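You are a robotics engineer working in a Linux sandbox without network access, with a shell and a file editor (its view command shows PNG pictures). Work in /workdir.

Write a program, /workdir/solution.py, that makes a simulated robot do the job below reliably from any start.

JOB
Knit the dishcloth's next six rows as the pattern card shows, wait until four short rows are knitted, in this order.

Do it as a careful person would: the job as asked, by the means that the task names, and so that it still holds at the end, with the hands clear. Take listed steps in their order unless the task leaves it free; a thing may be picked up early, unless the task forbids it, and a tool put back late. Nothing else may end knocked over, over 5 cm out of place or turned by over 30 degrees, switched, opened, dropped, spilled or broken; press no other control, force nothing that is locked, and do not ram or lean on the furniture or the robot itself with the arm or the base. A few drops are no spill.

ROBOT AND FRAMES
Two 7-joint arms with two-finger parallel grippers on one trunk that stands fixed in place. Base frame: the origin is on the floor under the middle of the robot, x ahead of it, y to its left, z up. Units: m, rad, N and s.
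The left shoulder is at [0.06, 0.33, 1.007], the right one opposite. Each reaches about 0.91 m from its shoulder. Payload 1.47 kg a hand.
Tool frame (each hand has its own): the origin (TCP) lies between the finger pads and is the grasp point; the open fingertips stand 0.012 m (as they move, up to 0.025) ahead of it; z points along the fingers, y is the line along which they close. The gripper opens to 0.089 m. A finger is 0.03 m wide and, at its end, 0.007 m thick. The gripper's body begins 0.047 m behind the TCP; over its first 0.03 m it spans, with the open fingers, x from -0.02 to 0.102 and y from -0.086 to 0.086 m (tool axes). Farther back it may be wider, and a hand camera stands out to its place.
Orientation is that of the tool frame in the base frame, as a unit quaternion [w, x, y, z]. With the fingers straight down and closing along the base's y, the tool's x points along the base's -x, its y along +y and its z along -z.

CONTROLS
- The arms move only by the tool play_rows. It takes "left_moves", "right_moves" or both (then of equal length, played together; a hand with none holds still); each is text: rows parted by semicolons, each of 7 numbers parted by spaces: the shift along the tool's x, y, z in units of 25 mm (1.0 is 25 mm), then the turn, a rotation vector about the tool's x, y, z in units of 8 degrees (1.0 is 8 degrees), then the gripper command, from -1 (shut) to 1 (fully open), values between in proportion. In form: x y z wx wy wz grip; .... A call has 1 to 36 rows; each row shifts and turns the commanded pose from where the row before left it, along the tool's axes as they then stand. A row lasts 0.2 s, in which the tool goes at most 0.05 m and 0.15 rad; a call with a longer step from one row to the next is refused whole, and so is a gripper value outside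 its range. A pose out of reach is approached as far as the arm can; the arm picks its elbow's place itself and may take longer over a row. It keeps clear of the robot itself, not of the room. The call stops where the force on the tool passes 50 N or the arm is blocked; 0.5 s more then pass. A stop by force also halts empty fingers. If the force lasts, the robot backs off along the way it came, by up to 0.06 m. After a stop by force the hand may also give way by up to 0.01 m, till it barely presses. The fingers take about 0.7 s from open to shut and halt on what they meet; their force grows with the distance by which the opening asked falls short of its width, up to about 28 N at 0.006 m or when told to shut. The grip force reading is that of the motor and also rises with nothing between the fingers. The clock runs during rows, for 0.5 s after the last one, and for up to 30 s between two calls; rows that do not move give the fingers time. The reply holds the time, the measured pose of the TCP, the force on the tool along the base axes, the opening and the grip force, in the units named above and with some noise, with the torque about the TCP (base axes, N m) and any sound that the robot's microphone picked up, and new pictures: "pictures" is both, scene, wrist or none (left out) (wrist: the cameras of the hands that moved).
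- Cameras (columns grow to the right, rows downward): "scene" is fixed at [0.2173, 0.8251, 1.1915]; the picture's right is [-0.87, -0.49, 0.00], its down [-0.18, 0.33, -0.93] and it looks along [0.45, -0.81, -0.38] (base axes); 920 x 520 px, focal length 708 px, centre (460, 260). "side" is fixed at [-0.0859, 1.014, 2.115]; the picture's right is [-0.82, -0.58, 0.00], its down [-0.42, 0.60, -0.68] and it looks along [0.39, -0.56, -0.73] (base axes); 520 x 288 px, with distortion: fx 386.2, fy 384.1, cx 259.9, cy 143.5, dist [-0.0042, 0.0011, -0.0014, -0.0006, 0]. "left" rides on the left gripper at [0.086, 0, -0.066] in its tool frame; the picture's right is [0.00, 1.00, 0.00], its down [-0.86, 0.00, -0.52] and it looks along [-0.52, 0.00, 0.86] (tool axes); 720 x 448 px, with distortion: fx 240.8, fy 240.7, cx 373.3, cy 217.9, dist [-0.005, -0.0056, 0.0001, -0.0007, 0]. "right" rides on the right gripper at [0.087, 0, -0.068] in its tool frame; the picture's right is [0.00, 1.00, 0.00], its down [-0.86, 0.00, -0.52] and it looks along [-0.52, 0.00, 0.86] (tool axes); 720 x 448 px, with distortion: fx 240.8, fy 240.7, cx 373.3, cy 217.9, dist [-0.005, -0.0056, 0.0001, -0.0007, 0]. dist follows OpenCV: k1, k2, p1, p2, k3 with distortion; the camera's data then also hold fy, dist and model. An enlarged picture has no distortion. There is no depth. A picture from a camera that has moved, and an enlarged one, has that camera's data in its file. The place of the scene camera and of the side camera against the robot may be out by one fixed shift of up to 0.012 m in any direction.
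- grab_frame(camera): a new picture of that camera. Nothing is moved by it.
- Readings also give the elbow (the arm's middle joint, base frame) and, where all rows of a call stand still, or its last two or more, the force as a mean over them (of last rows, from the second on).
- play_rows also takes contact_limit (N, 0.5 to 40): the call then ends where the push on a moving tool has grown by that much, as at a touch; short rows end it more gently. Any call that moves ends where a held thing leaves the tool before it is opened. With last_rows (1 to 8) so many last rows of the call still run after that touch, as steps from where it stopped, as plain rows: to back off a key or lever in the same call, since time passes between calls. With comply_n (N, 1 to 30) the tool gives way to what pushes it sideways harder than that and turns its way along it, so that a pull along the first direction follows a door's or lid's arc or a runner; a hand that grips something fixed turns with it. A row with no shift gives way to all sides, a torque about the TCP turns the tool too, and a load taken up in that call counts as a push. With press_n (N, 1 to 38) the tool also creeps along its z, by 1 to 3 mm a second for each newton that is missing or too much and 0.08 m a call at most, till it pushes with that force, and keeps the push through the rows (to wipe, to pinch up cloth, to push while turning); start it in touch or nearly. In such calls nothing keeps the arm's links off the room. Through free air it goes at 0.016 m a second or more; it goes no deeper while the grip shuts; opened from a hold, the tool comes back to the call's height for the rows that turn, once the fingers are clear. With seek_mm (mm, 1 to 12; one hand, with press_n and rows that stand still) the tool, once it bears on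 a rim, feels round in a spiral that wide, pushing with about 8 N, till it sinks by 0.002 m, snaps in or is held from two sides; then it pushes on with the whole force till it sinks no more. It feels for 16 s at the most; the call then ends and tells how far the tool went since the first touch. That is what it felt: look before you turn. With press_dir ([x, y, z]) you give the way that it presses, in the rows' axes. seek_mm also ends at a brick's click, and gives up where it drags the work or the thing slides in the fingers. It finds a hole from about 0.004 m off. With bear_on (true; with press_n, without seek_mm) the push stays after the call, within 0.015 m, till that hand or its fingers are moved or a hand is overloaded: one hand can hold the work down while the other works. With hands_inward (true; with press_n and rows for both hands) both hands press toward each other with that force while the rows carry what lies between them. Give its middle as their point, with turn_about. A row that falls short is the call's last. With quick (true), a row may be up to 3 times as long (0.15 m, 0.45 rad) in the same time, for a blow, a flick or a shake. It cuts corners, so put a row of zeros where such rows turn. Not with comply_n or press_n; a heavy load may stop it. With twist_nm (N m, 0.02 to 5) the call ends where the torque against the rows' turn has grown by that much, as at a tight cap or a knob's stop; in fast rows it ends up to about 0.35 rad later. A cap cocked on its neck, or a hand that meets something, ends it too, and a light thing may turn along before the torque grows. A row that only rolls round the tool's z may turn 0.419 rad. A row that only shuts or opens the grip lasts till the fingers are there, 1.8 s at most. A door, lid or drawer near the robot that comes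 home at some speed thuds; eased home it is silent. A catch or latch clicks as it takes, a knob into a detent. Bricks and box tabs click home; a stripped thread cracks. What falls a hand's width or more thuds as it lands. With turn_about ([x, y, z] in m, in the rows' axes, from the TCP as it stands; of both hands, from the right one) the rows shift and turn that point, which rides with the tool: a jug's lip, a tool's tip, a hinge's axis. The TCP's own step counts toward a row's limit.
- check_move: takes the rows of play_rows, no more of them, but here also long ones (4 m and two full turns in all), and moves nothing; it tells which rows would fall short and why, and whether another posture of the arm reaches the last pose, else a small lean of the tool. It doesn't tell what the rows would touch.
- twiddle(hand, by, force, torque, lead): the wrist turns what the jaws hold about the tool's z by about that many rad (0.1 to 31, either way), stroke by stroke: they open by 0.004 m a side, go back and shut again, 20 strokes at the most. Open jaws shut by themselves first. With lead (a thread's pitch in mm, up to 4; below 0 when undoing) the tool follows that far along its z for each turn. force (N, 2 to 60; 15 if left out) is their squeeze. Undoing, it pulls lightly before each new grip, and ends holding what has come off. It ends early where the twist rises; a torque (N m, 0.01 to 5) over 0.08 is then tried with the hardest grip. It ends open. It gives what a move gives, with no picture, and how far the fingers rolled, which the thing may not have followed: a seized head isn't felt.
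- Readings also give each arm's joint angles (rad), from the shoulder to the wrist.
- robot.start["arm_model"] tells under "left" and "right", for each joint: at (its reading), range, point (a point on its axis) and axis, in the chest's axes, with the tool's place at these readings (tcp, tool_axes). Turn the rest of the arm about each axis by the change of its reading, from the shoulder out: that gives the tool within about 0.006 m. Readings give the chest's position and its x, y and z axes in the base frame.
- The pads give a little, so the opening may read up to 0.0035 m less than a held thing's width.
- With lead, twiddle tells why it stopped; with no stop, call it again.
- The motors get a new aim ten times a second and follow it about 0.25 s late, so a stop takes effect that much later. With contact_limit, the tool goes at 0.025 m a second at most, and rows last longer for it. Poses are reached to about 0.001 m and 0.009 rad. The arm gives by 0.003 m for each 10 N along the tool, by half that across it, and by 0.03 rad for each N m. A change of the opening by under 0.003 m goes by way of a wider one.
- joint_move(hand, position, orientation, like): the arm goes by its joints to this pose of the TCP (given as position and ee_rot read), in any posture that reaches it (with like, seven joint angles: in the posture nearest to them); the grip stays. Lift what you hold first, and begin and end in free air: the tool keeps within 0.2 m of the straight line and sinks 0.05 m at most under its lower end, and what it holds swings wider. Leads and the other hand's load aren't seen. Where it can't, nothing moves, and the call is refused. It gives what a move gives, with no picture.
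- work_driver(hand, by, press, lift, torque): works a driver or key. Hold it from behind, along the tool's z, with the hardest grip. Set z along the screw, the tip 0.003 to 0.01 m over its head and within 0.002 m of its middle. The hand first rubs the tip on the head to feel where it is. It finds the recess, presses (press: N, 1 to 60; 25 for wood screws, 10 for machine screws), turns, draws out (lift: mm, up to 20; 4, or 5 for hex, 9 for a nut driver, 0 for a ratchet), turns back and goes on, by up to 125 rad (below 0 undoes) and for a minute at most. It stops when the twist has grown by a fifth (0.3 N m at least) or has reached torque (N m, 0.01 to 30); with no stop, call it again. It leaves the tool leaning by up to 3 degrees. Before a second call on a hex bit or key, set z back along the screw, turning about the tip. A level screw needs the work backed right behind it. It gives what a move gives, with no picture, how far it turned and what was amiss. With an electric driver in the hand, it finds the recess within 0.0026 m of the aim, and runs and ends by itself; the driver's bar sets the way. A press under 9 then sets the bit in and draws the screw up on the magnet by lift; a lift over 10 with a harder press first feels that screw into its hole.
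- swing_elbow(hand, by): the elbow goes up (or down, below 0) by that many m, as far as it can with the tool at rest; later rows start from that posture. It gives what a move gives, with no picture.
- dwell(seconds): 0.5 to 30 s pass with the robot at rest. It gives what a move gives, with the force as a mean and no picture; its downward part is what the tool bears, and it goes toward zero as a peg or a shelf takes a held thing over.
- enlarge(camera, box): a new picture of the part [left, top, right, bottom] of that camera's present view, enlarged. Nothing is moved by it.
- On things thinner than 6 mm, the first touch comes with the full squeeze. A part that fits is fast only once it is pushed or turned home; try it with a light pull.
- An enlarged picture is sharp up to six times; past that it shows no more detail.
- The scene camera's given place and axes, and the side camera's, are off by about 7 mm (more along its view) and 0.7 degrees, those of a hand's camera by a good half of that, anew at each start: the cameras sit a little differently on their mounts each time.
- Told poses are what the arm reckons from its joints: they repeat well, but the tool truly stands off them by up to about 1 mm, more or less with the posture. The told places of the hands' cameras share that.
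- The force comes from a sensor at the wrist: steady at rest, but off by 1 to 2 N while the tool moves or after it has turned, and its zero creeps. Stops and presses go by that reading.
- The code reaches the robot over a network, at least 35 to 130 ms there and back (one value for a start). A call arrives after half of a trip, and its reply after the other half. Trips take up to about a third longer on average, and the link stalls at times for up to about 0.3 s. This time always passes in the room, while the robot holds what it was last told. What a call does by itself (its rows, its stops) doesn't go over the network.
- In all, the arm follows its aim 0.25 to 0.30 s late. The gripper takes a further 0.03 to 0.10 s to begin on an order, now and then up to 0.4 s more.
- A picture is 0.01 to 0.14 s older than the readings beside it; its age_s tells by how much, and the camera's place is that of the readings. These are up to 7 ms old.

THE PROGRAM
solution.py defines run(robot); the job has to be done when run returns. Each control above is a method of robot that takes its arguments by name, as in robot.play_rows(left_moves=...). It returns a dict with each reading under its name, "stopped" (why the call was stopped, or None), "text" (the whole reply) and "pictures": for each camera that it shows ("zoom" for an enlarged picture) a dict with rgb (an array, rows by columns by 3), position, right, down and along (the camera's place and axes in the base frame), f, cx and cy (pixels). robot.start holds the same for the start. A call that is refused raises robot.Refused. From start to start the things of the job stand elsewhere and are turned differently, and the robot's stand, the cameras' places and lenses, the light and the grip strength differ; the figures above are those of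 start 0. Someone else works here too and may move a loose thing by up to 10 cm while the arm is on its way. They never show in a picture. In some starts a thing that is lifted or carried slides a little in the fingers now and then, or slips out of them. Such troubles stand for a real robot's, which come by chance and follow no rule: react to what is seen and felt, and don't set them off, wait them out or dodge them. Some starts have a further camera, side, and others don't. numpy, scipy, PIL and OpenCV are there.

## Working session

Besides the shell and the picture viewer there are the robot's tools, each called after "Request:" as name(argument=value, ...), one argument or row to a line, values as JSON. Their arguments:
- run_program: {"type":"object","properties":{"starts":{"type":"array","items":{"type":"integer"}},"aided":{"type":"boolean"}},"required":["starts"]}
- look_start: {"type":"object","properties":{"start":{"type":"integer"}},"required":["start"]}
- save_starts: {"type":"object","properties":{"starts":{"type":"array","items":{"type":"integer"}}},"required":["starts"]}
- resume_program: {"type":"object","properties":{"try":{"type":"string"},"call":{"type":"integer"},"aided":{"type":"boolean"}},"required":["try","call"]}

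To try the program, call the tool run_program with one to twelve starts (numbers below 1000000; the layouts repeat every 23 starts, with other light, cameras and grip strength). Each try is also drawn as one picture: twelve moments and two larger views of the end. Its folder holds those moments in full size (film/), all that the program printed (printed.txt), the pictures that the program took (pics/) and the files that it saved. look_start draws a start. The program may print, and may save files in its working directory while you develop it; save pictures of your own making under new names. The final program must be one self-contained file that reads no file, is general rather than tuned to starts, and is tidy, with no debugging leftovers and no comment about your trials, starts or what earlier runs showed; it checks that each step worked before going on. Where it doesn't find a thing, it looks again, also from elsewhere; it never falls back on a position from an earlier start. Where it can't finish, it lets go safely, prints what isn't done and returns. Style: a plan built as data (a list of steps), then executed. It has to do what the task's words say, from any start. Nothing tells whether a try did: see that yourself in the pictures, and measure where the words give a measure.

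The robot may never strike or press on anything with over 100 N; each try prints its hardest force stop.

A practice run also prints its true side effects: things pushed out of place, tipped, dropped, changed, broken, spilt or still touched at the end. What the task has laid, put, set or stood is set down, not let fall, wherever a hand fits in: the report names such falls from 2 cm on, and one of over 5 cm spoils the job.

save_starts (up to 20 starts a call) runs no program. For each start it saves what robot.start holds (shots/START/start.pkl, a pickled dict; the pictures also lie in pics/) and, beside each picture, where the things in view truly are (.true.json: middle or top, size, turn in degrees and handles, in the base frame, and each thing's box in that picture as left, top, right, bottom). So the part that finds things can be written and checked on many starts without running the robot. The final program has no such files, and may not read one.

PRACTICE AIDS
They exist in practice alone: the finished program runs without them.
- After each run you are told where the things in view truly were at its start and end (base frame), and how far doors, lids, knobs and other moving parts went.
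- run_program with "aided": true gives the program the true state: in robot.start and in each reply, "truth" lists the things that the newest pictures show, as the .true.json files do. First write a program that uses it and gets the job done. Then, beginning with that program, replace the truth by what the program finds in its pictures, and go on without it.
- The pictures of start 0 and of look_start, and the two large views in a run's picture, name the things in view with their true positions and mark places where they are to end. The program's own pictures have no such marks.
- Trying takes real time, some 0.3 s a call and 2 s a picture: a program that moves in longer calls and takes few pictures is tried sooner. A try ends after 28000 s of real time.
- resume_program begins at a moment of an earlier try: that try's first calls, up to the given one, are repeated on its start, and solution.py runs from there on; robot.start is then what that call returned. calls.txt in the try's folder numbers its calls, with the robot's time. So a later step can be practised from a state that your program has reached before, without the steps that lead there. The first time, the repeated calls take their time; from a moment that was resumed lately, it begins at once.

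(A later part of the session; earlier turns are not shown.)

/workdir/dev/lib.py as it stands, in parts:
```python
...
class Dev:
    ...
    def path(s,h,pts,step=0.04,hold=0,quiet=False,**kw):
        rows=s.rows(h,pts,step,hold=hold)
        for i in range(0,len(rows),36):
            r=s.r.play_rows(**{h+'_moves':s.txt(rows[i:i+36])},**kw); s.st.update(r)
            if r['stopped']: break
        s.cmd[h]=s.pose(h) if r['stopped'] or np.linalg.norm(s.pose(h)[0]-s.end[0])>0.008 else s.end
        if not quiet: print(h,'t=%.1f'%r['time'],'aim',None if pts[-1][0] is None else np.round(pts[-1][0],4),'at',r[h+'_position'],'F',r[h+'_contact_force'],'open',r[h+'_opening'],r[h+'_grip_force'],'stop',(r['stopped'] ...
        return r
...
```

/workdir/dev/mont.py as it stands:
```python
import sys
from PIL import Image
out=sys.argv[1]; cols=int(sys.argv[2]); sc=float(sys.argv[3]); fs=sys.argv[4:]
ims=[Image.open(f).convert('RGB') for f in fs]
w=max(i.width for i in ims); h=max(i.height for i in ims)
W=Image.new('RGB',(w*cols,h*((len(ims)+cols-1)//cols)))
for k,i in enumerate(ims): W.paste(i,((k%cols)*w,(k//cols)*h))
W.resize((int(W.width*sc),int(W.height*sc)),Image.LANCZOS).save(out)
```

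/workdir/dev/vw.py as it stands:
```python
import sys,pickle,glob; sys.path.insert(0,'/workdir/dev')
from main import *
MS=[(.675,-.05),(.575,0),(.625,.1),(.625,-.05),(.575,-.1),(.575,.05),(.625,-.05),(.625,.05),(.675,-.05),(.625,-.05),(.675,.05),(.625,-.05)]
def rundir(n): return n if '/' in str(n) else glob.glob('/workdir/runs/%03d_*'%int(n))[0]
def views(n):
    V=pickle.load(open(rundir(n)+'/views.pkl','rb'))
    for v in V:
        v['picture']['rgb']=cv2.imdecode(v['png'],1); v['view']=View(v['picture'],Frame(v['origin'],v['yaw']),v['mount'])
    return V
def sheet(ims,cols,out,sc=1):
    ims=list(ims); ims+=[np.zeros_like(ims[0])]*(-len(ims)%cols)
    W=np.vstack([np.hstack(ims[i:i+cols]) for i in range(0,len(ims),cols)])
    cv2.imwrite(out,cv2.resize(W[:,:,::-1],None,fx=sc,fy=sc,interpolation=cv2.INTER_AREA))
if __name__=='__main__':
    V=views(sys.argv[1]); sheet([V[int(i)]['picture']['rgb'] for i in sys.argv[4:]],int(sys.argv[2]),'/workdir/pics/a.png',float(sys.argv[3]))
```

Request:
run_program(
  starts=[115,116,117,118,119,120,122,123],
  aided=true,
)

```text
start 115: the program ran to its end; ended at 157 s after 60 calls; force stops 0; side effects: none; picture: runs/029_start115/film.png
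truly, at the start (base frame, m): knitting machine middle [0.675, -0.05, 0.736], turned -90.0 degrees; stitch dial middle [0.651, 0.226, 0.834], turned to 120.0 degrees (shut 0.0, open 240.0); carriage middle [0.644, 0.226, 0.813], slid to -0.276 (shut -0.44, open 0.44); carriage handle middle [0.687, 0.226, 0.861], turned to 0.0 degrees (shut 0.0, open 80.0); thirty-sixth right needle middle [0.706, -0.281, 0.795], slid to 0.0 (shut 0.0, open 0.07); thirty-fifth right needle middle [0.706, -0.274, 0.795], slid to 0.0 (shut 0.0, open 0.07); thirty-seventh right needle middle [0.706, -0.287, 0.795], slid to 0.0 (shut 0.0, open 0.07); thirty-fourth right needle middle [0.706, -0.268, 0.795], slid to 0.0 (shut 0.0, open 0.07); thirty-eighth right needle middle [0.705, -0.294, 0.795], slid to 0.0 (shut 0.0, open 0.07); thirty-third right needle middle [0.706, -0.261, 0.795], slid to 0.0 (shut 0.0, open 0.07); thirty-ninth right needle middle [0.705, -0.3, 0.795], slid to 0.0 (shut 0.0, open 0.07); thirty-second right needle middle [0.706, -0.255, 0.795], slid to 0.0 (shut 0.0, open 0.07); fortieth right needle middle [0.705, -0.307, 0.795], slid to 0.0 (shut 0.0, open 0.07); thirty-first right needle middle [0.706, -0.248, 0.795], slid to 0.0 (shut 0.0, open 0.07); forty-first right needle middle [0.705, -0.313, 0.795], slid to 0.0 (shut 0.0, open 0.07); thirtieth right needle middle [0.706, -0.242, 0.795], slid to 0.0 (shut 0.0, open 0.07)
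truly, at the end (base frame, m): knitting machine middle [0.675, -0.05, 0.736], turned -90.0 degrees; thirteenth left needle latch middle [0.618, 0.031, 0.79], turned to 16.4 degrees (shut 14.0, open 172.0); twelfth left needle latch middle [0.618, 0.025, 0.79], turned to 16.4 degrees (shut 14.0, open 172.0); fourteenth left needle latch middle [0.618, 0.038, 0.79], turned to 14.7 degrees (shut 14.0, open 172.0); eleventh left needle latch middle [0.618, 0.018, 0.79], turned to 16.4 degrees (shut 14.0, open 172.0); fifteenth left needle latch middle [0.618, 0.044, 0.79], turned to 16.4 degrees (shut 14.0, open 172.0); tenth left needle latch middle [0.618, 0.012, 0.79], turned to 16.4 degrees (shut 14.0, open 172.0); ninth left needle latch middle [0.618, 0.005, 0.79], turned to 16.4 degrees (shut 14.0, open 172.0); eighth left needle latch middle [0.618, -0.001, 0.79], turned to 17.1 degrees (shut 14.0, open 172.0); seventh left needle latch middle [0.618, -0.008, 0.79], turned to 16.4 degrees (shut 14.0, open 172.0); sixth left needle latch middle [0.618, -0.014, 0.79], turned to 16.4 degrees (shut 14.0, open 172.0); fifth left needle latch middle [0.618, -0.021, 0.79], turned to 16.4 degrees (shut 14.0, open 172.0); fourth left needle latch middle [0.618, -0.027, 0.79], turned to 14.7 degrees (shut 14.0, open 172.0); third left needle latch middle [0.618, -0.034, 0.79], turned to 14.7 degrees (shut 14.0, open 172.0); second left needle latch middle [0.618, -0.04, 0.79], turned to 17.0 degrees (shut 14.0, open 172.0); first left needle latch middle [0.618, -0.047, 0.79], turned to 16.4 degrees (shut 14.0, open 172.0)
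truly, parts that move: stitch dial turns from 0 (shut) to 240 (open) degrees: 120 at the start, 120 to 120 on the way, 120 at the end; carriage slides from -440 (shut) to 440 (open) mm: -276 at the start, -276.8 to 230.2 on the way, -276.4 at the end; carriage handle turns from 0 (shut) to 80 (open) degrees: 0 at the start, 0 to 0 on the way, -0 at the end; thirty-sixth right needle slides from 0 (shut) to 70 (open) mm: 0 at the start, 0 to 0 on the way, 0 at the end; thirty-fifth right needle slides from 0 (shut) to 70 (open) mm: 0 at the start, 0 to 0 on the way, 0 at the end; thirty-seventh right needle slides from 0 (shut) to 70 (open) mm: 0 at the start, 0 to 0 on the way, 0 at the end; thirty-fourth right needle slides from 0 (shut) to 70 (open) mm: 0 at the start, 0 to 0 on the way, 0 at the end; thirty-eighth right needle slides from 0 (shut) to 70 (open) mm: 0 at the start, 0 to 0 on the way, 0 at the end

start 116: the program ran to its end; ended at 152 s after 60 calls; force stops 0; side effects: none; picture: runs/029_start116/film.png
truly, at the start (base frame, m): knitting machine middle [0.575, 0.0, 0.736], turned -90.0 degrees; stitch dial middle [0.551, 0.276, 0.834], turned to 120.0 degrees (shut 0.0, open 240.0); carriage handle middle [0.587, 0.276, 0.861], turned to 0.0 degrees (shut 0.0, open 80.0); carriage middle [0.544, 0.276, 0.813], slid to -0.276 (shut -0.44, open 0.44); fourteenth left needle middle [0.536, 0.088, 0.795], slid to 0.0695 (shut 0.0, open 0.07); thirteenth left needle middle [0.536, 0.081, 0.795], slid to 0.0695 (shut 0.0, open 0.07); twelfth left needle middle [0.536, 0.075, 0.795], slid to 0.0695 (shut 0.0, open 0.07); right hold lever middle [0.587, 0.197, 0.805], slid to 0.0 (shut 0.0, open 0.013); eleventh left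 needle middle [0.536, 0.068, 0.795], slid to 0.0695 (shut 0.0, open 0.07); tenth left needle middle [0.536, 0.062, 0.795], slid to 0.0695 (shut 0.0, open 0.07); ninth left needle middle [0.536, 0.055, 0.795], slid to 0.0695 (shut 0.0, open 0.07); right slip lever middle [0.613, 0.177, 0.816], slid to 0.0 (shut 0.0, open 0.013); eighth left needle middle [0.536, 0.049, 0.795], slid to 0.0695 (shut 0.0, open 0.07); seventh left needle middle [0.536, 0.042, 0.795], slid to 0.0695 (shut 0.0, open 0.07); fifteenth left needle middle [0.583, 0.094, 0.795], slid to 0.0225 (shut 0.0, open 0.07); sixth left needle middle [0.536, 0.036, 0.795], slid to 0.0695 (shut 0.0, open 0.07)
truly, at the end (base frame, m): knitting machine middle [0.575, 0.0, 0.736], turned -90.0 degrees; thirteenth left needle latch middle [0.518, 0.081, 0.79], turned to 16.4 degrees (shut 14.0, open 172.0); fourteenth left needle latch middle [0.518, 0.088, 0.79], turned to 16.4 degrees (shut 14.0, open 172.0); twelfth left needle latch middle [0.518, 0.075, 0.79], turned to 14.7 degrees (shut 14.0, open 172.0); eleventh left needle latch middle [0.518, 0.068, 0.79], turned to 16.4 degrees (shut 14.0, open 172.0); fifteenth left needle latch middle [0.518, 0.094, 0.79], turned to 14.7 degrees (shut 14.0, open 172.0); tenth left needle latch middle [0.518, 0.062, 0.79], turned to 16.4 degrees (shut 14.0, open 172.0); ninth left needle latch middle [0.518, 0.055, 0.79], turned to 16.4 degrees (shut 14.0, open 172.0); eighth left needle latch middle [0.518, 0.049, 0.79], turned to 16.4 degrees (shut 14.0, open 172.0); seventh left needle latch middle [0.518, 0.042, 0.79], turned to 16.4 degrees (shut 14.0, open 172.0); sixth left needle latch middle [0.518, 0.036, 0.79], turned to 16.4 degrees (shut 14.0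, open 172.0); fifth left needle latch middle [0.518, 0.029, 0.79], turned to 16.4 degrees (shut 14.0, open 172.0); fourth left needle latch middle [0.518, 0.023, 0.79], turned to 16.4 degrees (shut 14.0, open 172.0); third left needle latch middle [0.518, 0.016, 0.79], turned to 16.4 degrees (shut 14.0, open 172.0); second left needle latch middle [0.518, 0.01, 0.79], turned to 16.4 degrees (shut 14.0, open 172.0); first left needle latch middle [0.518, 0.003, 0.79], turned to 14.7 degrees (shut 14.0, open 172.0)
truly, parts that move: stitch dial turns from 0 (shut) to 240 (open) degrees: 120 at the start, 120 to 120 on the way, 120 at the end; carriage handle turns from 0 (shut) to 80 (open) degrees: 0 at the start, 0 to 0 on the way, -0 at the end; carriage slides from -440 (shut) to 440 (open) mm: -276 at the start, -276.5 to 229.9 on the way, -276.4 at the end; fourteenth left needle slides from 0 (shut) to 70 (open) mm: 69.5 at the start, 22.3 to 69.5 on the way, 22.4 at the end; thirteenth left needle slides from 0 (shut) to 70 (open) mm: 69.5 at the start, 22.3 to 69.5 on the way, 22.4 at the end; twelfth left needle slides from 0 (shut) to 70 (open) mm: 69.5 at the start, 22.3 to 69.5 on the way, 22.3 at the end; right hold lever slides from 0 (shut) to 13 (open) mm: 0 at the start, 0 to 13 on the way, 13 at the end; eleventh left needle slides from 0 (shut) to 70 (open) mm: 69.5 at the start, 22.4 to 69.5 on the way, 22.4 at the end

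start 117: the program ran to its end; ended at 153 s after 60 calls; force stops 0; side effects: none; picture: runs/029_start117/film.png
truly, at the start (base frame, m): knitting machine middle [0.625, 0.1, 0.736], turned -90.0 degrees; thirty-fifth right needle middle [0.656, -0.124, 0.795], slid to 0.0 (shut 0.0, open 0.07); thirty-fourth right needle middle [0.656, -0.118, 0.795], slid to 0.0 (shut 0.0, open 0.07); thirty-sixth right needle middle [0.656, -0.131, 0.795], slid to 0.0 (shut 0.0, open 0.07); thirty-third right needle middle [0.656, -0.111, 0.795], slid to 0.0 (shut 0.0, open 0.07); thirty-seventh right needle middle [0.656, -0.137, 0.795], slid to 0.0 (shut 0.0, open 0.07); thirty-second right needle middle [0.656, -0.105, 0.795], slid to 0.0 (shut 0.0, open 0.07); thirty-eighth right needle middle [0.656, -0.144, 0.795], slid to 0.0 (shut 0.0, open 0.07); thirty-first right needle middle [0.656, -0.098, 0.795], slid to 0.0 (shut 0.0, open 0.07); thirty-ninth right needle middle [0.656, -0.15, 0.795], slid to 0.0 (shut 0.0, open 0.07); thirtieth right needle middle [0.656, -0.092, 0.795], slid to 0.0 (shut 0.0, open 0.07); fortieth right needle middle [0.656, -0.157, 0.795], slid to 0.0 (shut 0.0, open 0.07); twenty-ninth right needle middle [0.656, -0.085, 0.795], slid to 0.0 (shut 0.0, open 0.07); forty-first right needle middle [0.656, -0.163, 0.795], slid to 0.0 (shut 0.0, open 0.07); twenty-eighth right needle middle [0.656, -0.079, 0.795], slid to 0.0 (shut 0.0, open 0.07); forty-second right needle middle [0.656, -0.17, 0.795], slid to 0.0 (shut 0.0, open 0.07)
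truly, at the end (base frame, m): knitting machine middle [0.625, 0.1, 0.736], turned -90.0 degrees; thirteenth left needle latch middle [0.568, 0.181, 0.79], turned to 17.1 degrees (shut 14.0, open 172.0); twelfth left needle latch middle [0.568, 0.175, 0.79], turned to 14.7 degrees (shut 14.0, open 172.0); fourteenth left needle latch middle [0.568, 0.188, 0.79], turned to 16.4 degrees (shut 14.0, open 172.0); eleventh left needle latch middle [0.568, 0.168, 0.79], turned to 16.4 degrees (shut 14.0, open 172.0); fifteenth left needle latch middle [0.568, 0.194, 0.79], turned to 16.4 degrees (shut 14.0, open 172.0); tenth left needle latch middle [0.568, 0.162, 0.79], turned to 16.4 degrees (shut 14.0, open 172.0); ninth left needle latch middle [0.568, 0.155, 0.79], turned to 17.1 degrees (shut 14.0, open 172.0); eighth left needle latch middle [0.568, 0.149, 0.79], turned to 17.1 degrees (shut 14.0, open 172.0); seventh left needle latch middle [0.568, 0.142, 0.79], turned to 17.2 degrees (shut 14.0, open 172.0); sixth left needle latch middle [0.568, 0.136, 0.79], turned to 16.4 degrees (shut 14.0, open 172.0); fifth left needle latch middle [0.568, 0.129, 0.79], turned to 14.7 degrees (shut 14.0, open 172.0); fourth left needle latch middle [0.568, 0.123, 0.79], turned to 14.7 degrees (shut 14.0, open 172.0); third left needle latch middle [0.568, 0.116, 0.79], turned to 17.1 degrees (shut 14.0, open 172.0); second left needle latch middle [0.568, 0.11, 0.79], turned to 16.4 degrees (shut 14.0, open 172.0); first left needle latch middle [0.568, 0.103, 0.79], turned to 16.4 degrees (shut 14.0, open 172.0)
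truly, parts that move: thirty-fifth right needle slides from 0 (shut) to 70 (open) mm: 0 at the start, 0 to 0 on the way, 0 at the end; thirty-fourth right needle slides from 0 (shut) to 70 (open) mm: 0 at the start, 0 to 0 on the way, 0 at the end; thirty-sixth right needle slides from 0 (shut) to 70 (open) mm: 0 at the start, 0 to 0 on the way, 0 at the end; thirty-third right needle slides from 0 (shut) to 70 (open) mm: 0 at the start, 0 to 0 on the way, 0 at the end; thirty-seventh right needle slides from 0 (shut) to 70 (open) mm: 0 at the start, 0 to 0 on the way, 0 at the end; thirty-second right needle slides from 0 (shut) to 70 (open) mm: 0 at the start, 0 to 0 on the way, 0 at the end; thirty-eighth right needle slides from 0 (shut) to 70 (open) mm: 0 at the start, 0 to 0 on the way, 0 at the end; thirty-first right needle slides from 0 (shut) to 70 (open) mm: 0 at the start, 0 to 0 on the way, 0 at the end

start 118: the program ran to its end; ended at 150 s after 60 calls; force stops 0; side effects: none; picture: runs/029_start118/film.png
truly, at the start (base frame, m): knitting machine middle [0.625, -0.05, 0.736], turned -90.0 degrees; thirty-ninth right needle middle [0.655, -0.3, 0.795], slid to 0.0 (shut 0.0, open 0.07); thirty-eighth right needle middle [0.655, -0.294, 0.795], slid to 0.0 (shut 0.0, open 0.07); fortieth right needle middle [0.655, -0.307, 0.795], slid to 0.0 (shut 0.0, open 0.07); thirty-seventh right needle middle [0.656, -0.287, 0.795], slid to 0.0 (shut 0.0, open 0.07); forty-first right needle middle [0.655, -0.313, 0.795], slid to 0.0 (shut 0.0, open 0.07); thirty-sixth right needle middle [0.656, -0.281, 0.795], slid to 0.0 (shut 0.0, open 0.07); forty-second right needle middle [0.655, -0.32, 0.795], slid to 0.0 (shut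 0.0, open 0.07); thirty-fifth right needle middle [0.656, -0.274, 0.795], slid to 0.0 (shut 0.0, open 0.07); forty-third right needle middle [0.655, -0.326, 0.795], slid to 0.0 (shut 0.0, open 0.07); thirty-fourth right needle middle [0.656, -0.268, 0.795], slid to 0.0 (shut 0.0, open 0.07); forty-fourth right needle middle [0.655, -0.333, 0.795], slid to 0.0 (shut 0.0, open 0.07); thirty-third right needle middle [0.656, -0.261, 0.795], slid to 0.0 (shut 0.0, open 0.07); forty-fifth right needle middle [0.655, -0.339, 0.795], slid to 0.0 (shut 0.0, open 0.07); thirty-second right needle middle [0.656, -0.255, 0.795], slid to 0.0 (shut 0.0, open 0.07); forty-sixth right needle middle [0.655, -0.346, 0.795], slid to 0.0 (shut 0.0, open 0.07)
truly, at the end (base frame, m): knitting machine middle [0.625, -0.05, 0.736], turned -90.0 degrees; thirteenth left needle latch middle [0.568, 0.031, 0.79], turned to 16.4 degrees (shut 14.0, open 172.0); twelfth left needle latch middle [0.568, 0.025, 0.79], turned to 16.4 degrees (shut 14.0, open 172.0); fourteenth left needle latch middle [0.568, 0.038, 0.79], turned to 16.9 degrees (shut 14.0, open 172.0); eleventh left needle latch middle [0.568, 0.018, 0.79], turned to 16.4 degrees (shut 14.0, open 172.0); fifteenth left needle latch middle [0.568, 0.044, 0.79], turned to 16.4 degrees (shut 14.0, open 172.0); tenth left needle latch middle [0.568, 0.012, 0.79], turned to 16.4 degrees (shut 14.0, open 172.0); ninth left needle latch middle [0.568, 0.005, 0.79], turned to 16.4 degrees (shut 14.0, open 172.0); eighth left needle latch middle [0.568, -0.001, 0.79], turned to 16.4 degrees (shut 14.0, open 172.0); seventh left needle latch middle [0.568, -0.008, 0.79], turned to 17.1 degrees (shut 14.0, open 172.0); sixth left needle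 latch middle [0.568, -0.014, 0.79], turned to 16.4 degrees (shut 14.0, open 172.0); fifth left needle latch middle [0.568, -0.021, 0.79], turned to 16.4 degrees (shut 14.0, open 172.0); fourth left needle latch middle [0.568, -0.027, 0.79], turned to 16.4 degrees (shut 14.0, open 172.0); third left needle latch middle [0.568, -0.034, 0.79], turned to 14.7 degrees (shut 14.0, open 172.0); second left needle latch middle [0.568, -0.04, 0.79], turned to 16.9 degrees (shut 14.0, open 172.0); first left needle latch middle [0.568, -0.047, 0.79], turned to 16.4 degrees (shut 14.0, open 172.0)
truly, parts that move: thirty-ninth right needle slides from 0 (shut) to 70 (open) mm: 0 at the start, 0 to 0 on the way, 0 at the end; thirty-eighth right needle slides from 0 (shut) to 70 (open) mm: 0 at the start, 0 to 0 on the way, 0 at the end; fortieth right needle slides from 0 (shut) to 70 (open) mm: 0 at the start, 0 to 0 on the way, 0 at the end; thirty-seventh right needle slides from 0 (shut) to 70 (open) mm: 0 at the start, 0 to 0 on the way, 0 at the end; forty-first right needle slides from 0 (shut) to 70 (open) mm: 0 at the start, 0 to 0 on the way, 0 at the end; thirty-sixth right needle slides from 0 (shut) to 70 (open) mm: 0 at the start, 0 to 0 on the way, 0 at the end; forty-second right needle slides from 0 (shut) to 70 (open) mm: 0 at the start, 0 to 0 on the way, 0 at the end; thirty-fifth right needle slides from 0 (shut) to 70 (open) mm: 0 at the start, 0 to 0 on the way, 0 at the end

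start 119: the program ran to its end; ended at 155 s after 60 calls; force stops 0; side effects: none; picture: runs/029_start119/film.png
truly, at the start (base frame, m): knitting machine middle [0.575, -0.1, 0.736], turned -90.0 degrees; carriage handle middle [0.587, 0.176, 0.861], turned to 0.0 degrees (shut 0.0, open 80.0); stitch dial middle [0.551, 0.176, 0.834], turned to 120.0 degrees (shut 0.0, open 240.0); carriage middle [0.544, 0.176, 0.813], slid to -0.276 (shut -0.44, open 0.44); right hold lever middle [0.587, 0.097, 0.805], slid to 0.0 (shut 0.0, open 0.013); right slip lever middle [0.613, 0.077, 0.816], slid to 0.0 (shut 0.0, open 0.013); twenty-fifth left needle middle [0.606, 0.059, 0.795], slid to 0.0 (shut 0.0, open 0.07); left hold lever middle [0.587, 0.254, 0.805], slid to 0.0 (shut 0.0, open 0.013); fourteenth left needle middle [0.536, -0.012, 0.795], slid to 0.0695 (shut 0.0, open 0.07); twenty-second left needle middle [0.606, 0.04, 0.795], slid to 0.0 (shut 0.0, open 0.07); thirteenth left needle middle [0.536, -0.019, 0.795], slid to 0.0695 (shut 0.0, open 0.07); twelfth left needle middle [0.536, -0.025, 0.795], slid to 0.0695 (shut 0.0, open 0.07); left slip lever middle [0.613, 0.274, 0.816], slid to 0.0 (shut 0.0, open 0.013); eleventh left needle middle [0.536, -0.032, 0.795], slid to 0.0695 (shut 0.0, open 0.07); tenth left needle middle [0.536, -0.038, 0.795], slid to 0.0695 (shut 0.0, open 0.07); ninth left needle middle [0.536, -0.045, 0.795], slid to 0.0695 (shut 0.0, open 0.07)
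truly, at the end (base frame, m): knitting machine middle [0.575, -0.1, 0.736], turned -90.0 degrees; thirteenth left needle latch middle [0.518, -0.019, 0.79], turned to 16.4 degrees (shut 14.0, open 172.0); twelfth left needle latch middle [0.518, -0.025, 0.79], turned to 14.7 degrees (shut 14.0, open 172.0); fourteenth left needle latch middle [0.518, -0.012, 0.79], turned to 14.7 degrees (shut 14.0, open 172.0); eleventh left needle latch middle [0.518, -0.032, 0.79], turned to 16.4 degrees (shut 14.0, open 172.0); fifteenth left needle latch middle [0.518, -0.006, 0.79], turned to 16.4 degrees (shut 14.0, open 172.0); tenth left needle latch middle [0.518, -0.038, 0.79], turned to 16.4 degrees (shut 14.0, open 172.0); ninth left needle latch middle [0.518, -0.045, 0.79], turned to 16.9 degrees (shut 14.0, open 172.0); eighth left needle latch middle [0.518, -0.051, 0.79], turned to 16.4 degrees (shut 14.0, open 172.0); seventh left needle latch middle [0.518, -0.058, 0.79], turned to 16.4 degrees (shut 14.0, open 172.0); sixth left needle latch middle [0.518, -0.064, 0.79], turned to 16.4 degrees (shut 14.0, open 172.0); fifth left needle latch middle [0.518, -0.071, 0.79], turned to 16.4 degrees (shut 14.0, open 172.0); fourth left needle latch middle [0.518, -0.077, 0.79], turned to 16.4 degrees (shut 14.0, open 172.0); third left needle latch middle [0.518, -0.084, 0.79], turned to 14.7 degrees (shut 14.0, open 172.0); second left needle latch middle [0.518, -0.09, 0.79], turned to 16.4 degrees (shut 14.0, open 172.0); first left needle latch middle [0.518, -0.097, 0.79], turned to 16.4 degrees (shut 14.0, open 172.0)
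truly, parts that move: carriage handle turns from 0 (shut) to 80 (open) degrees: 0 at the start, 0 to 0 on the way, -0 at the end; stitch dial turns from 0 (shut) to 240 (open) degrees: 120 at the start, 120 to 120 on the way, 120 at the end; carriage slides from -440 (shut) to 440 (open) mm: -276 at the start, -277.4 to 229.7 on the way, -277.4 at the end; right hold lever slides from 0 (shut) to 13 (open) mm: 0 at the start, 0 to 13 on the way, 13 at the end; right slip lever slides from 0 (shut) to 13 (open) mm: 0 at the start, 0 to 0 on the way, 0 at the end; twenty-fifth left needle slides from 0 (shut) to 70 (open) mm: 0 at the start, 0 to 0 on the way, 0 at the end; left hold lever slides from 0 (shut) to 13 (open) mm: 0 at the start, 0 to 0 on the way, 0 at the end; fourteenth left needle slides from 0 (shut) to 70 (open) mm: 69.5 at the start, 22.3 to 69.5 on the way, 22.3 at the end

start 120: the program ran to its end; ended at 151 s after 60 calls; force stops 0; side effects: none; picture: runs/029_start120/film.png
truly, at the start (base frame, m): knitting machine middle [0.575, 0.05, 0.736], turned -90.0 degrees; carriage handle middle [0.587, 0.326, 0.861], turned to 0.0 degrees (shut 0.0, open 80.0); stitch dial middle [0.551, 0.326, 0.834], turned to 120.0 degrees (shut 0.0, open 240.0); twenty-ninth right needle middle [0.606, -0.135, 0.795], slid to 0.0 (shut 0.0, open 0.07); thirtieth right needle middle [0.606, -0.142, 0.795], slid to 0.0 (shut 0.0, open 0.07); twenty-eighth right needle middle [0.606, -0.129, 0.795], slid to 0.0 (shut 0.0, open 0.07); thirty-first right needle middle [0.606, -0.148, 0.795], slid to 0.0 (shut 0.0, open 0.07); twenty-seventh right needle middle [0.606, -0.122, 0.795], slid to 0.0 (shut 0.0, open 0.07); thirty-second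 right needle middle [0.606, -0.155, 0.795], slid to 0.0 (shut 0.0, open 0.07); twenty-sixth right needle middle [0.606, -0.116, 0.795], slid to 0.0 (shut 0.0, open 0.07); thirty-third right needle middle [0.606, -0.161, 0.795], slid to 0.0 (shut 0.0, open 0.07); twenty-fifth right needle middle [0.606, -0.109, 0.795], slid to 0.0 (shut 0.0, open 0.07); thirty-fourth right needle middle [0.606, -0.168, 0.795], slid to 0.0 (shut 0.0, open 0.07); twenty-fourth right needle middle [0.606, -0.103, 0.795], slid to 0.0 (shut 0.0, open 0.07); thirty-fifth right needle middle [0.606, -0.174, 0.795], slid to 0.0 (shut 0.0, open 0.07); twenty-third right needle middle [0.606, -0.096, 0.795], slid to 0.0 (shut 0.0, open 0.07)
truly, at the end (base frame, m): knitting machine middle [0.575, 0.05, 0.736], turned -90.0 degrees; thirteenth left needle latch middle [0.518, 0.131, 0.79], turned to 16.4 degrees (shut 14.0, open 172.0); twelfth left needle latch middle [0.518, 0.125, 0.79], turned to 16.4 degrees (shut 14.0, open 172.0); fourteenth left needle latch middle [0.518, 0.138, 0.79], turned to 16.4 degrees (shut 14.0, open 172.0); eleventh left needle latch middle [0.518, 0.118, 0.79], turned to 16.4 degrees (shut 14.0, open 172.0); fifteenth left needle latch middle [0.518, 0.144, 0.79], turned to 14.7 degrees (shut 14.0, open 172.0); tenth left needle latch middle [0.518, 0.112, 0.79], turned to 16.4 degrees (shut 14.0, open 172.0); ninth left needle latch middle [0.518, 0.105, 0.79], turned to 16.4 degrees (shut 14.0, open 172.0); eighth left needle latch middle [0.518, 0.099, 0.79], turned to 16.4 degrees (shut 14.0, open 172.0); seventh left needle latch middle [0.518, 0.092, 0.79], turned to 16.4 degrees (shut 14.0, open 172.0); sixth left needle latch middle [0.518, 0.086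, 0.79], turned to 16.4 degrees (shut 14.0, open 172.0); fifth left needle latch middle [0.518, 0.079, 0.79], turned to 14.7 degrees (shut 14.0, open 172.0); fourth left needle latch middle [0.518, 0.073, 0.79], turned to 16.4 degrees (shut 14.0, open 172.0); third left needle latch middle [0.518, 0.066, 0.79], turned to 16.4 degrees (shut 14.0, open 172.0); second left needle latch middle [0.518, 0.06, 0.79], turned to 16.4 degrees (shut 14.0, open 172.0); first left needle latch middle [0.518, 0.053, 0.79], turned to 16.4 degrees (shut 14.0, open 172.0)
truly, parts that move: carriage handle turns from 0 (shut) to 80 (open) degrees: 0 at the start, 0 to 0 on the way, -0 at the end; stitch dial turns from 0 (shut) to 240 (open) degrees: 120 at the start, 120 to 120 on the way, 120 at the end; twenty-ninth right needle slides from 0 (shut) to 70 (open) mm: 0 at the start, 0 to 0 on the way, 0 at the end; thirtieth right needle slides from 0 (shut) to 70 (open) mm: 0 at the start, 0 to 0 on the way, 0 at the end; twenty-eighth right needle slides from 0 (shut) to 70 (open) mm: 0 at the start, 0 to 0 on the way, 0 at the end; thirty-first right needle slides from 0 (shut) to 70 (open) mm: 0 at the start, 0 to 0 on the way, 0 at the end; twenty-seventh right needle slides from 0 (shut) to 70 (open) mm: 0 at the start, 0 to 0 on the way, 0 at the end; thirty-second right needle slides from 0 (shut) to 70 (open) mm: 0 at the start, 0 to 0 on the way, 0 at the end

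start 122: the program ran to its end; ended at 151 s after 60 calls; force stops 0; side effects: none; picture: runs/029_start122/film.png
truly, at the start (base frame, m): knitting machine middle [0.625, 0.05, 0.736], turned -90.0 degrees; stitch dial middle [0.601, 0.326, 0.834], turned to 120.0 degrees (shut 0.0, open 240.0); carriage handle middle [0.637, 0.326, 0.861], turned to 0.0 degrees (shut 0.0, open 80.0); carriage middle [0.594, 0.326, 0.813], slid to -0.276 (shut -0.44, open 0.44); right hold lever middle [0.637, 0.247, 0.805], slid to 0.0 (shut 0.0, open 0.013); right slip lever middle [0.663, 0.227, 0.816], slid to 0.0 (shut 0.0, open 0.013); left hold lever middle [0.637, 0.404, 0.805], slid to 0.0 (shut 0.0, open 0.013); fourteenth left needle middle [0.586, 0.138, 0.795], slid to 0.0695 (shut 0.0, open 0.07); thirteenth left needle middle [0.586, 0.131, 0.795], slid to 0.0695 (shut 0.0, open 0.07); twelfth left needle middle [0.586, 0.125, 0.795], slid to 0.0695 (shut 0.0, open 0.07); eleventh left needle middle [0.586, 0.118, 0.795], slid to 0.0695 (shut 0.0, open 0.07); left slip lever middle [0.663, 0.424, 0.816], slid to 0.0 (shut 0.0, open 0.013); tenth left needle middle [0.586, 0.112, 0.795], slid to 0.0695 (shut 0.0, open 0.07); twenty-sixth right needle middle [0.656, -0.116, 0.795], slid to 0.0 (shut 0.0, open 0.07); twenty-fifth right needle middle [0.656, -0.109, 0.795], slid to 0.0 (shut 0.0, open 0.07); twenty-seventh right needle middle [0.656, -0.122, 0.795], slid to 0.0 (shut 0.0, open 0.07)
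truly, at the end (base frame, m): knitting machine middle [0.625, 0.05, 0.736], turned -90.0 degrees; thirteenth left needle latch middle [0.568, 0.131, 0.79], turned to 16.4 degrees (shut 14.0, open 172.0); twelfth left needle latch middle [0.568, 0.125, 0.79], turned to 16.4 degrees (shut 14.0, open 172.0); fourteenth left needle latch middle [0.568, 0.138, 0.79], turned to 16.4 degrees (shut 14.0, open 172.0); eleventh left needle latch middle [0.568, 0.118, 0.79], turned to 16.4 degrees (shut 14.0, open 172.0); fifteenth left needle latch middle [0.568, 0.144, 0.79], turned to 16.4 degrees (shut 14.0, open 172.0); tenth left needle latch middle [0.568, 0.112, 0.79], turned to 16.4 degrees (shut 14.0, open 172.0); ninth left needle latch middle [0.568, 0.105, 0.79], turned to 16.4 degrees (shut 14.0, open 172.0); eighth left needle latch middle [0.568, 0.099, 0.79], turned to 17.1 degrees (shut 14.0, open 172.0); seventh left needle latch middle [0.568, 0.092, 0.79], turned to 16.4 degrees (shut 14.0, open 172.0); sixth left needle latch middle [0.568, 0.086, 0.79], turned to 16.4 degrees (shut 14.0, open 172.0); fifth left needle latch middle [0.568, 0.079, 0.79], turned to 16.4 degrees (shut 14.0, open 172.0); fourth left needle latch middle [0.568, 0.073, 0.79], turned to 16.4 degrees (shut 14.0, open 172.0); third left needle latch middle [0.568, 0.066, 0.79], turned to 14.7 degrees (shut 14.0, open 172.0); second left needle latch middle [0.568, 0.06, 0.79], turned to 16.4 degrees (shut 14.0, open 172.0); first left needle latch middle [0.568, 0.053, 0.79], turned to 16.4 degrees (shut 14.0, open 172.0)
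truly, parts that move: stitch dial turns from 0 (shut) to 240 (open) degrees: 120 at the start, 120 to 120 on the way, 120 at the end; carriage handle turns from 0 (shut) to 80 (open) degrees: 0 at the start, 0 to 0 on the way, -0 at the end; carriage slides from -440 (shut) to 440 (open) mm: -276 at the start, -277.2 to 229.8 on the way, -277.2 at the end; right hold lever slides from 0 (shut) to 13 (open) mm: 0 at the start, 0 to 13 on the way, 13 at the end; right slip lever slides from 0 (shut) to 13 (open) mm: 0 at the start, 0 to 0 on the way, 0 at the end; left hold lever slides from 0 (shut) to 13 (open) mm: 0 at the start, 0 to 0 on the way, 0 at the end; fourteenth left needle slides from 0 (shut) to 70 (open) mm: 69.5 at the start, 22.2 to 69.5 on the way, 22.3 at the end; thirteenth left needle slides from 0 (shut) to 70 (open) mm: 69.5 at the start, 22.3 to 69.5 on the way, 22.3 at the end

start 123: the program ran to its end; ended at 160 s after 60 calls; force stops 0; side effects: none; picture: runs/029_start123/film.png
truly, at the start (base frame, m): knitting machine middle [0.675, -0.05, 0.736], turned -90.0 degrees; stitch dial middle [0.651, 0.226, 0.834], turned to 120.0 degrees (shut 0.0, open 240.0); carriage handle middle [0.687, 0.226, 0.861], turned to 0.0 degrees (shut 0.0, open 80.0); carriage middle [0.644, 0.226, 0.813], slid to -0.276 (shut -0.44, open 0.44); right hold lever middle [0.687, 0.147, 0.805], slid to 0.0 (shut 0.0, open 0.013); right slip lever middle [0.713, 0.127, 0.816], slid to 0.0 (shut 0.0, open 0.013); left hold lever middle [0.687, 0.304, 0.805], slid to 0.0 (shut 0.0, open 0.013); twenty-sixth left needle middle [0.706, 0.116, 0.795], slid to 0.0 (shut 0.0, open 0.07); twenty-fifth left needle middle [0.706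, 0.109, 0.795], slid to 0.0 (shut 0.0, open 0.07); fourteenth left needle middle [0.636, 0.038, 0.795], slid to 0.0695 (shut 0.0, open 0.07); twenty-fourth left needle middle [0.706, 0.103, 0.795], slid to 0.0 (shut 0.0, open 0.07); twenty-third left needle middle [0.706, 0.096, 0.795], slid to 0.0 (shut 0.0, open 0.07); thirteenth left needle middle [0.636, 0.031, 0.795], slid to 0.0695 (shut 0.0, open 0.07); twenty-second left needle middle [0.706, 0.09, 0.795], slid to 0.0 (shut 0.0, open 0.07); twelfth left needle middle [0.636, 0.025, 0.795], slid to 0.0695 (shut 0.0, open 0.07); twenty-first left needle middle [0.706, 0.083, 0.795], slid to 0.0 (shut 0.0, open 0.07)
truly, at the end (base frame, m): knitting machine middle [0.675, -0.05, 0.736], turned -90.0 degrees; thirteenth left needle latch middle [0.618, 0.031, 0.79], turned to 16.4 degrees (shut 14.0, open 172.0); twelfth left needle latch middle [0.618, 0.025, 0.79], turned to 14.6 degrees (shut 14.0, open 172.0); fourteenth left needle latch middle [0.618, 0.038, 0.79], turned to 16.9 degrees (shut 14.0, open 172.0); eleventh left needle latch middle [0.618, 0.018, 0.79], turned to 16.4 degrees (shut 14.0, open 172.0); fifteenth left needle latch middle [0.618, 0.044, 0.79], turned to 16.4 degrees (shut 14.0, open 172.0); tenth left needle latch middle [0.618, 0.012, 0.79], turned to 16.4 degrees (shut 14.0, open 172.0); ninth left needle latch middle [0.618, 0.005, 0.79], turned to 16.9 degrees (shut 14.0, open 172.0); eighth left needle latch middle [0.618, -0.001, 0.79], turned to 17.2 degrees (shut 14.0, open 172.0); seventh left needle latch middle [0.618, -0.008, 0.79], turned to 16.4 degrees (shut 14.0, open 172.0); sixth left needle latch middle [0.618, -0.014, 0.79], turned to 16.4 degrees (shut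 14.0, open 172.0); fifth left needle latch middle [0.618, -0.021, 0.79], turned to 16.4 degrees (shut 14.0, open 172.0); fourth left needle latch middle [0.618, -0.027, 0.79], turned to 16.4 degrees (shut 14.0, open 172.0); third left needle latch middle [0.618, -0.034, 0.79], turned to 16.4 degrees (shut 14.0, open 172.0); second left needle latch middle [0.618, -0.04, 0.79], turned to 17.0 degrees (shut 14.0, open 172.0); first left needle latch middle [0.618, -0.047, 0.79], turned to 16.4 degrees (shut 14.0, open 172.0)
truly, parts that move: stitch dial turns from 0 (shut) to 240 (open) degrees: 120 at the start, 120 to 120 on the way, 120 at the end; carriage handle turns from 0 (shut) to 80 (open) degrees: 0 at the start, 0 to 0 on the way, -0 at the end; carriage slides from -440 (shut) to 440 (open) mm: -276 at the start, -276.9 to 229.6 on the way, -276.9 at the end; right hold lever slides from 0 (shut) to 13 (open) mm: 0 at the start, 0 to 13 on the way, 13 at the end; right slip lever slides from 0 (shut) to 13 (open) mm: 0 at the start, 0 to 0 on the way, 0 at the end; left hold lever slides from 0 (shut) to 13 (open) mm: 0 at the start, 0 to 0 on the way, 0 at the end; twenty-sixth left needle slides from 0 (shut) to 70 (open) mm: 0 at the start, 0 to 0 on the way, 0 at the end; twenty-fifth left needle slides from 0 (shut) to 70 (open) mm: 0 at the start, 0 to 0 on the way, 0 at the end
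```

```bash
cd /workdir; for r in runs/029_*; do echo == $r; grep "|\|THUD\|heard" $r/log.txt | awk -F'|' '{k=$2 $3; if(k!=p) print; p=k}' | cut -c1-150; done; grep pass runs/029_start115/log.txt; for r in runs/029_*; do ls $r/pics | grep zoom.png | tail -2 | head -1 | sed "s|^|$r/pics/|"; done > /tmp/l.txt; python dev/mont.py pics/a.png 4 0.55 $(cat /tmp/l.txt)
```

```text
== runs/029_start115
LOOK0 t=0.0 | -65,4,695 -156.0 81 | -69,20,720 -90.0 22 | -67,15,668 -90.0 0 | jaw 16.9 [-0.07, 0.98, 0.16] 
LOOK1 t=0.0 | -65,4,695 -151.0 78 | -69,20,720 -90.0 22 | -67,15,668 -90.0 1 | jaw 16.6 [-0.1, 0.97, 0.2] 
== runs/029_start116
LOOK0 t=0.0 | -66,4,695 -158.0 81 | -69,20,720 -90.0 22 | -67,15,668 -90.0 1 | jaw 16.8 [-0.05, 0.99, 0.16] 
LOOK1 t=0.0 | -65,4,695 -152.0 79 | -69,20,720 -90.0 22 | -67,15,668 -90.0 1 | jaw 16.6 [-0.07, 0.98, 0.2] 
== runs/029_start117
LOOK0 t=0.0 | -66,4,695 -158.0 81 | -69,20,720 -90.0 22 | -67,15,668 -90.0 1 | jaw 16.8 [-0.05, 0.99, 0.16] 
LOOK1 t=0.0 | -65,4,695 -152.0 78 | -69,20,720 -90.0 22 | -67,15,668 -90.0 1 | jaw 16.5 [-0.07, 0.98, 0.2] 
== runs/029_start118
LOOK0 t=0.0 | -66,4,695 -158.0 81 | -69,20,720 -90.0 22 | -67,15,668 -90.0 0 | jaw 16.9 [-0.05, 0.99, 0.15] 
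LOOK1 t=0.0 | -65,4,695 -152.0 79 | -69,20,720 -90.0 22 | -67,15,668 -90.0 1 | jaw 16.6 [-0.07, 0.98, 0.2] 
== runs/029_start119
LOOK0 t=0.0 | -66,4,695 -158.0 81 | -69,20,720 -90.0 22 | -67,15,668 -90.0 1 | jaw 16.8 [-0.05, 0.99, 0.16] 
LOOK1 t=0.0 | -65,4,695 -152.0 78 | -69,20,720 -90.0 22 | -67,15,668 -90.0 1 | jaw 16.6 [-0.07, 0.98, 0.2] 
== runs/029_start120
LOOK0 t=0.0 | -66,4,695 -158.0 81 | -69,20,720 -90.0 22 | -67,15,668 -90.0 0 | jaw 16.9 [-0.05, 0.99, 0.15] 
LOOK1 t=0.0 | -65,4,695 -152.0 79 | -69,20,720 -90.0 22 | -67,15,668 -90.0 1 | jaw 16.6 [-0.07, 0.98, 0.2] 
== runs/029_start122
LOOK0 t=0.0 | -66,4,695 -158.0 81 | -69,20,720 -90.0 22 | -67,15,668 -90.0 0 | jaw 16.9 [-0.05, 0.99, 0.15] 
LOOK1 t=0.0 | -65,4,695 -152.0 79 | -69,20,720 -90.0 22 | -67,15,668 -90.0 1 | jaw 16.6 [-0.07, 0.98, 0.2] 
== runs/029_start123
LOOK0 t=0.0 | -65,4,695 -158.0 81 | -69,20,720 -90.0 22 | -67,15,668 -90.0 1 | jaw 16.9 [-0.05, 0.99, 0.15] 
LOOK1 t=0.0 | -65,4,695 -152.0 79 | -69,20,720 -90.0 22 | -67,15,668 -90.0 1 | jaw 16.6 [-0.08, 0.98, 0.2] 
pass real 21 None [0.2302] t=61.0  
pass real 18 None [-0.2767] t=83.3  
pass real 18 None [0.2299] t=113.7  
pass real 18 None [-0.2764] t=134.8  
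```

View /workdir/pics/a.png

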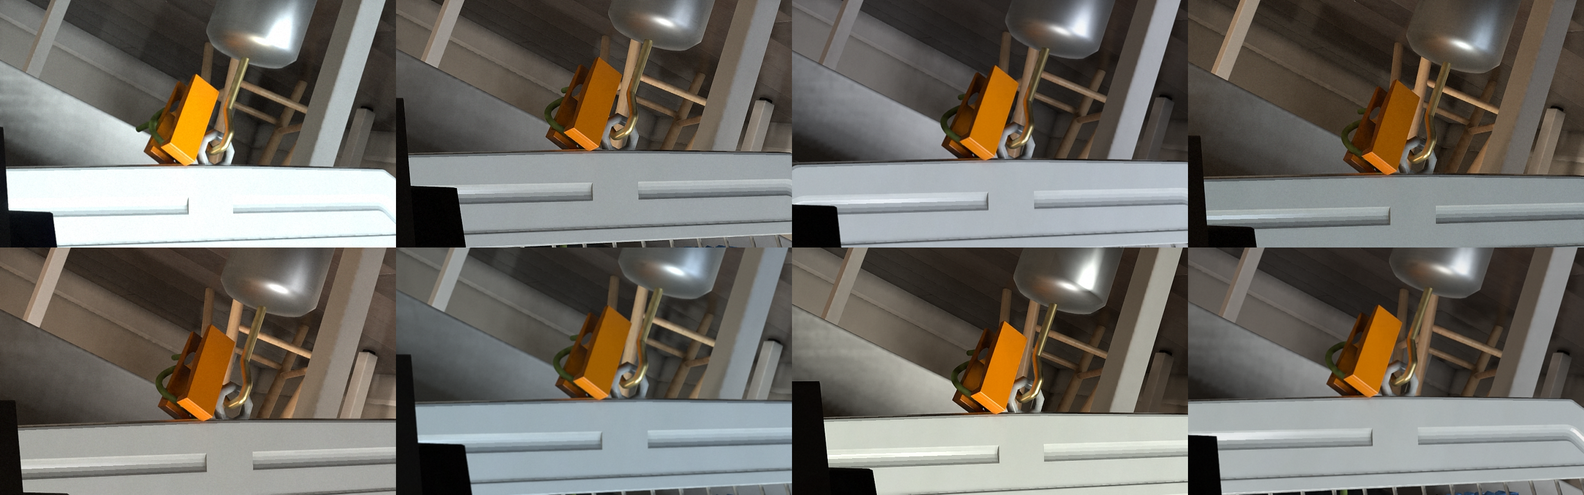

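```bash
cd /workdir && cat runs/027_start7[0-2]/log.txt | cut -c1-150; for r in runs/029_start11[678]; do ls $r/pics | grep zoom.png | tail -1 | sed "s|^|$r/pics/|"; done > /tmp/l.txt; python - <<'EOF'
import sys; sys.path.insert(0,'/workdir/dev')
from vw import *
ims=[cv2.imread(l.strip())[:,:,::-1] for l in open('/tmp/l.txt')]
V=views('/workdir/runs/028_start94'); ims.append(V[-1]['picture']['rgb'])
ims=[cv2.resize(i,(720,448)) for i in ims]
sheet(ims,2,'pics/a.png',1.1)
EOF
```

```text
passed t=0.0 | -66,4,695 -154.0 79 | -69,20,720 -90.0 22 | -67,15,668 -90.0 0 | jaw 16.8 [-0.07, 0.98, 0.18] 
passed t=0.0 | -65,4,695 -154.0 80 | -69,20,720 -90.0 22 | -67,15,668 -90.0 1 | jaw 16.8 [-0.08, 0.98, 0.18] 
passed t=0.0 | -66,4,695 -154.0 79 | -69,20,720 -90.0 22 | -67,15,668 -90.0 0 | jaw 16.8 [-0.07, 0.98, 0.18] 
```

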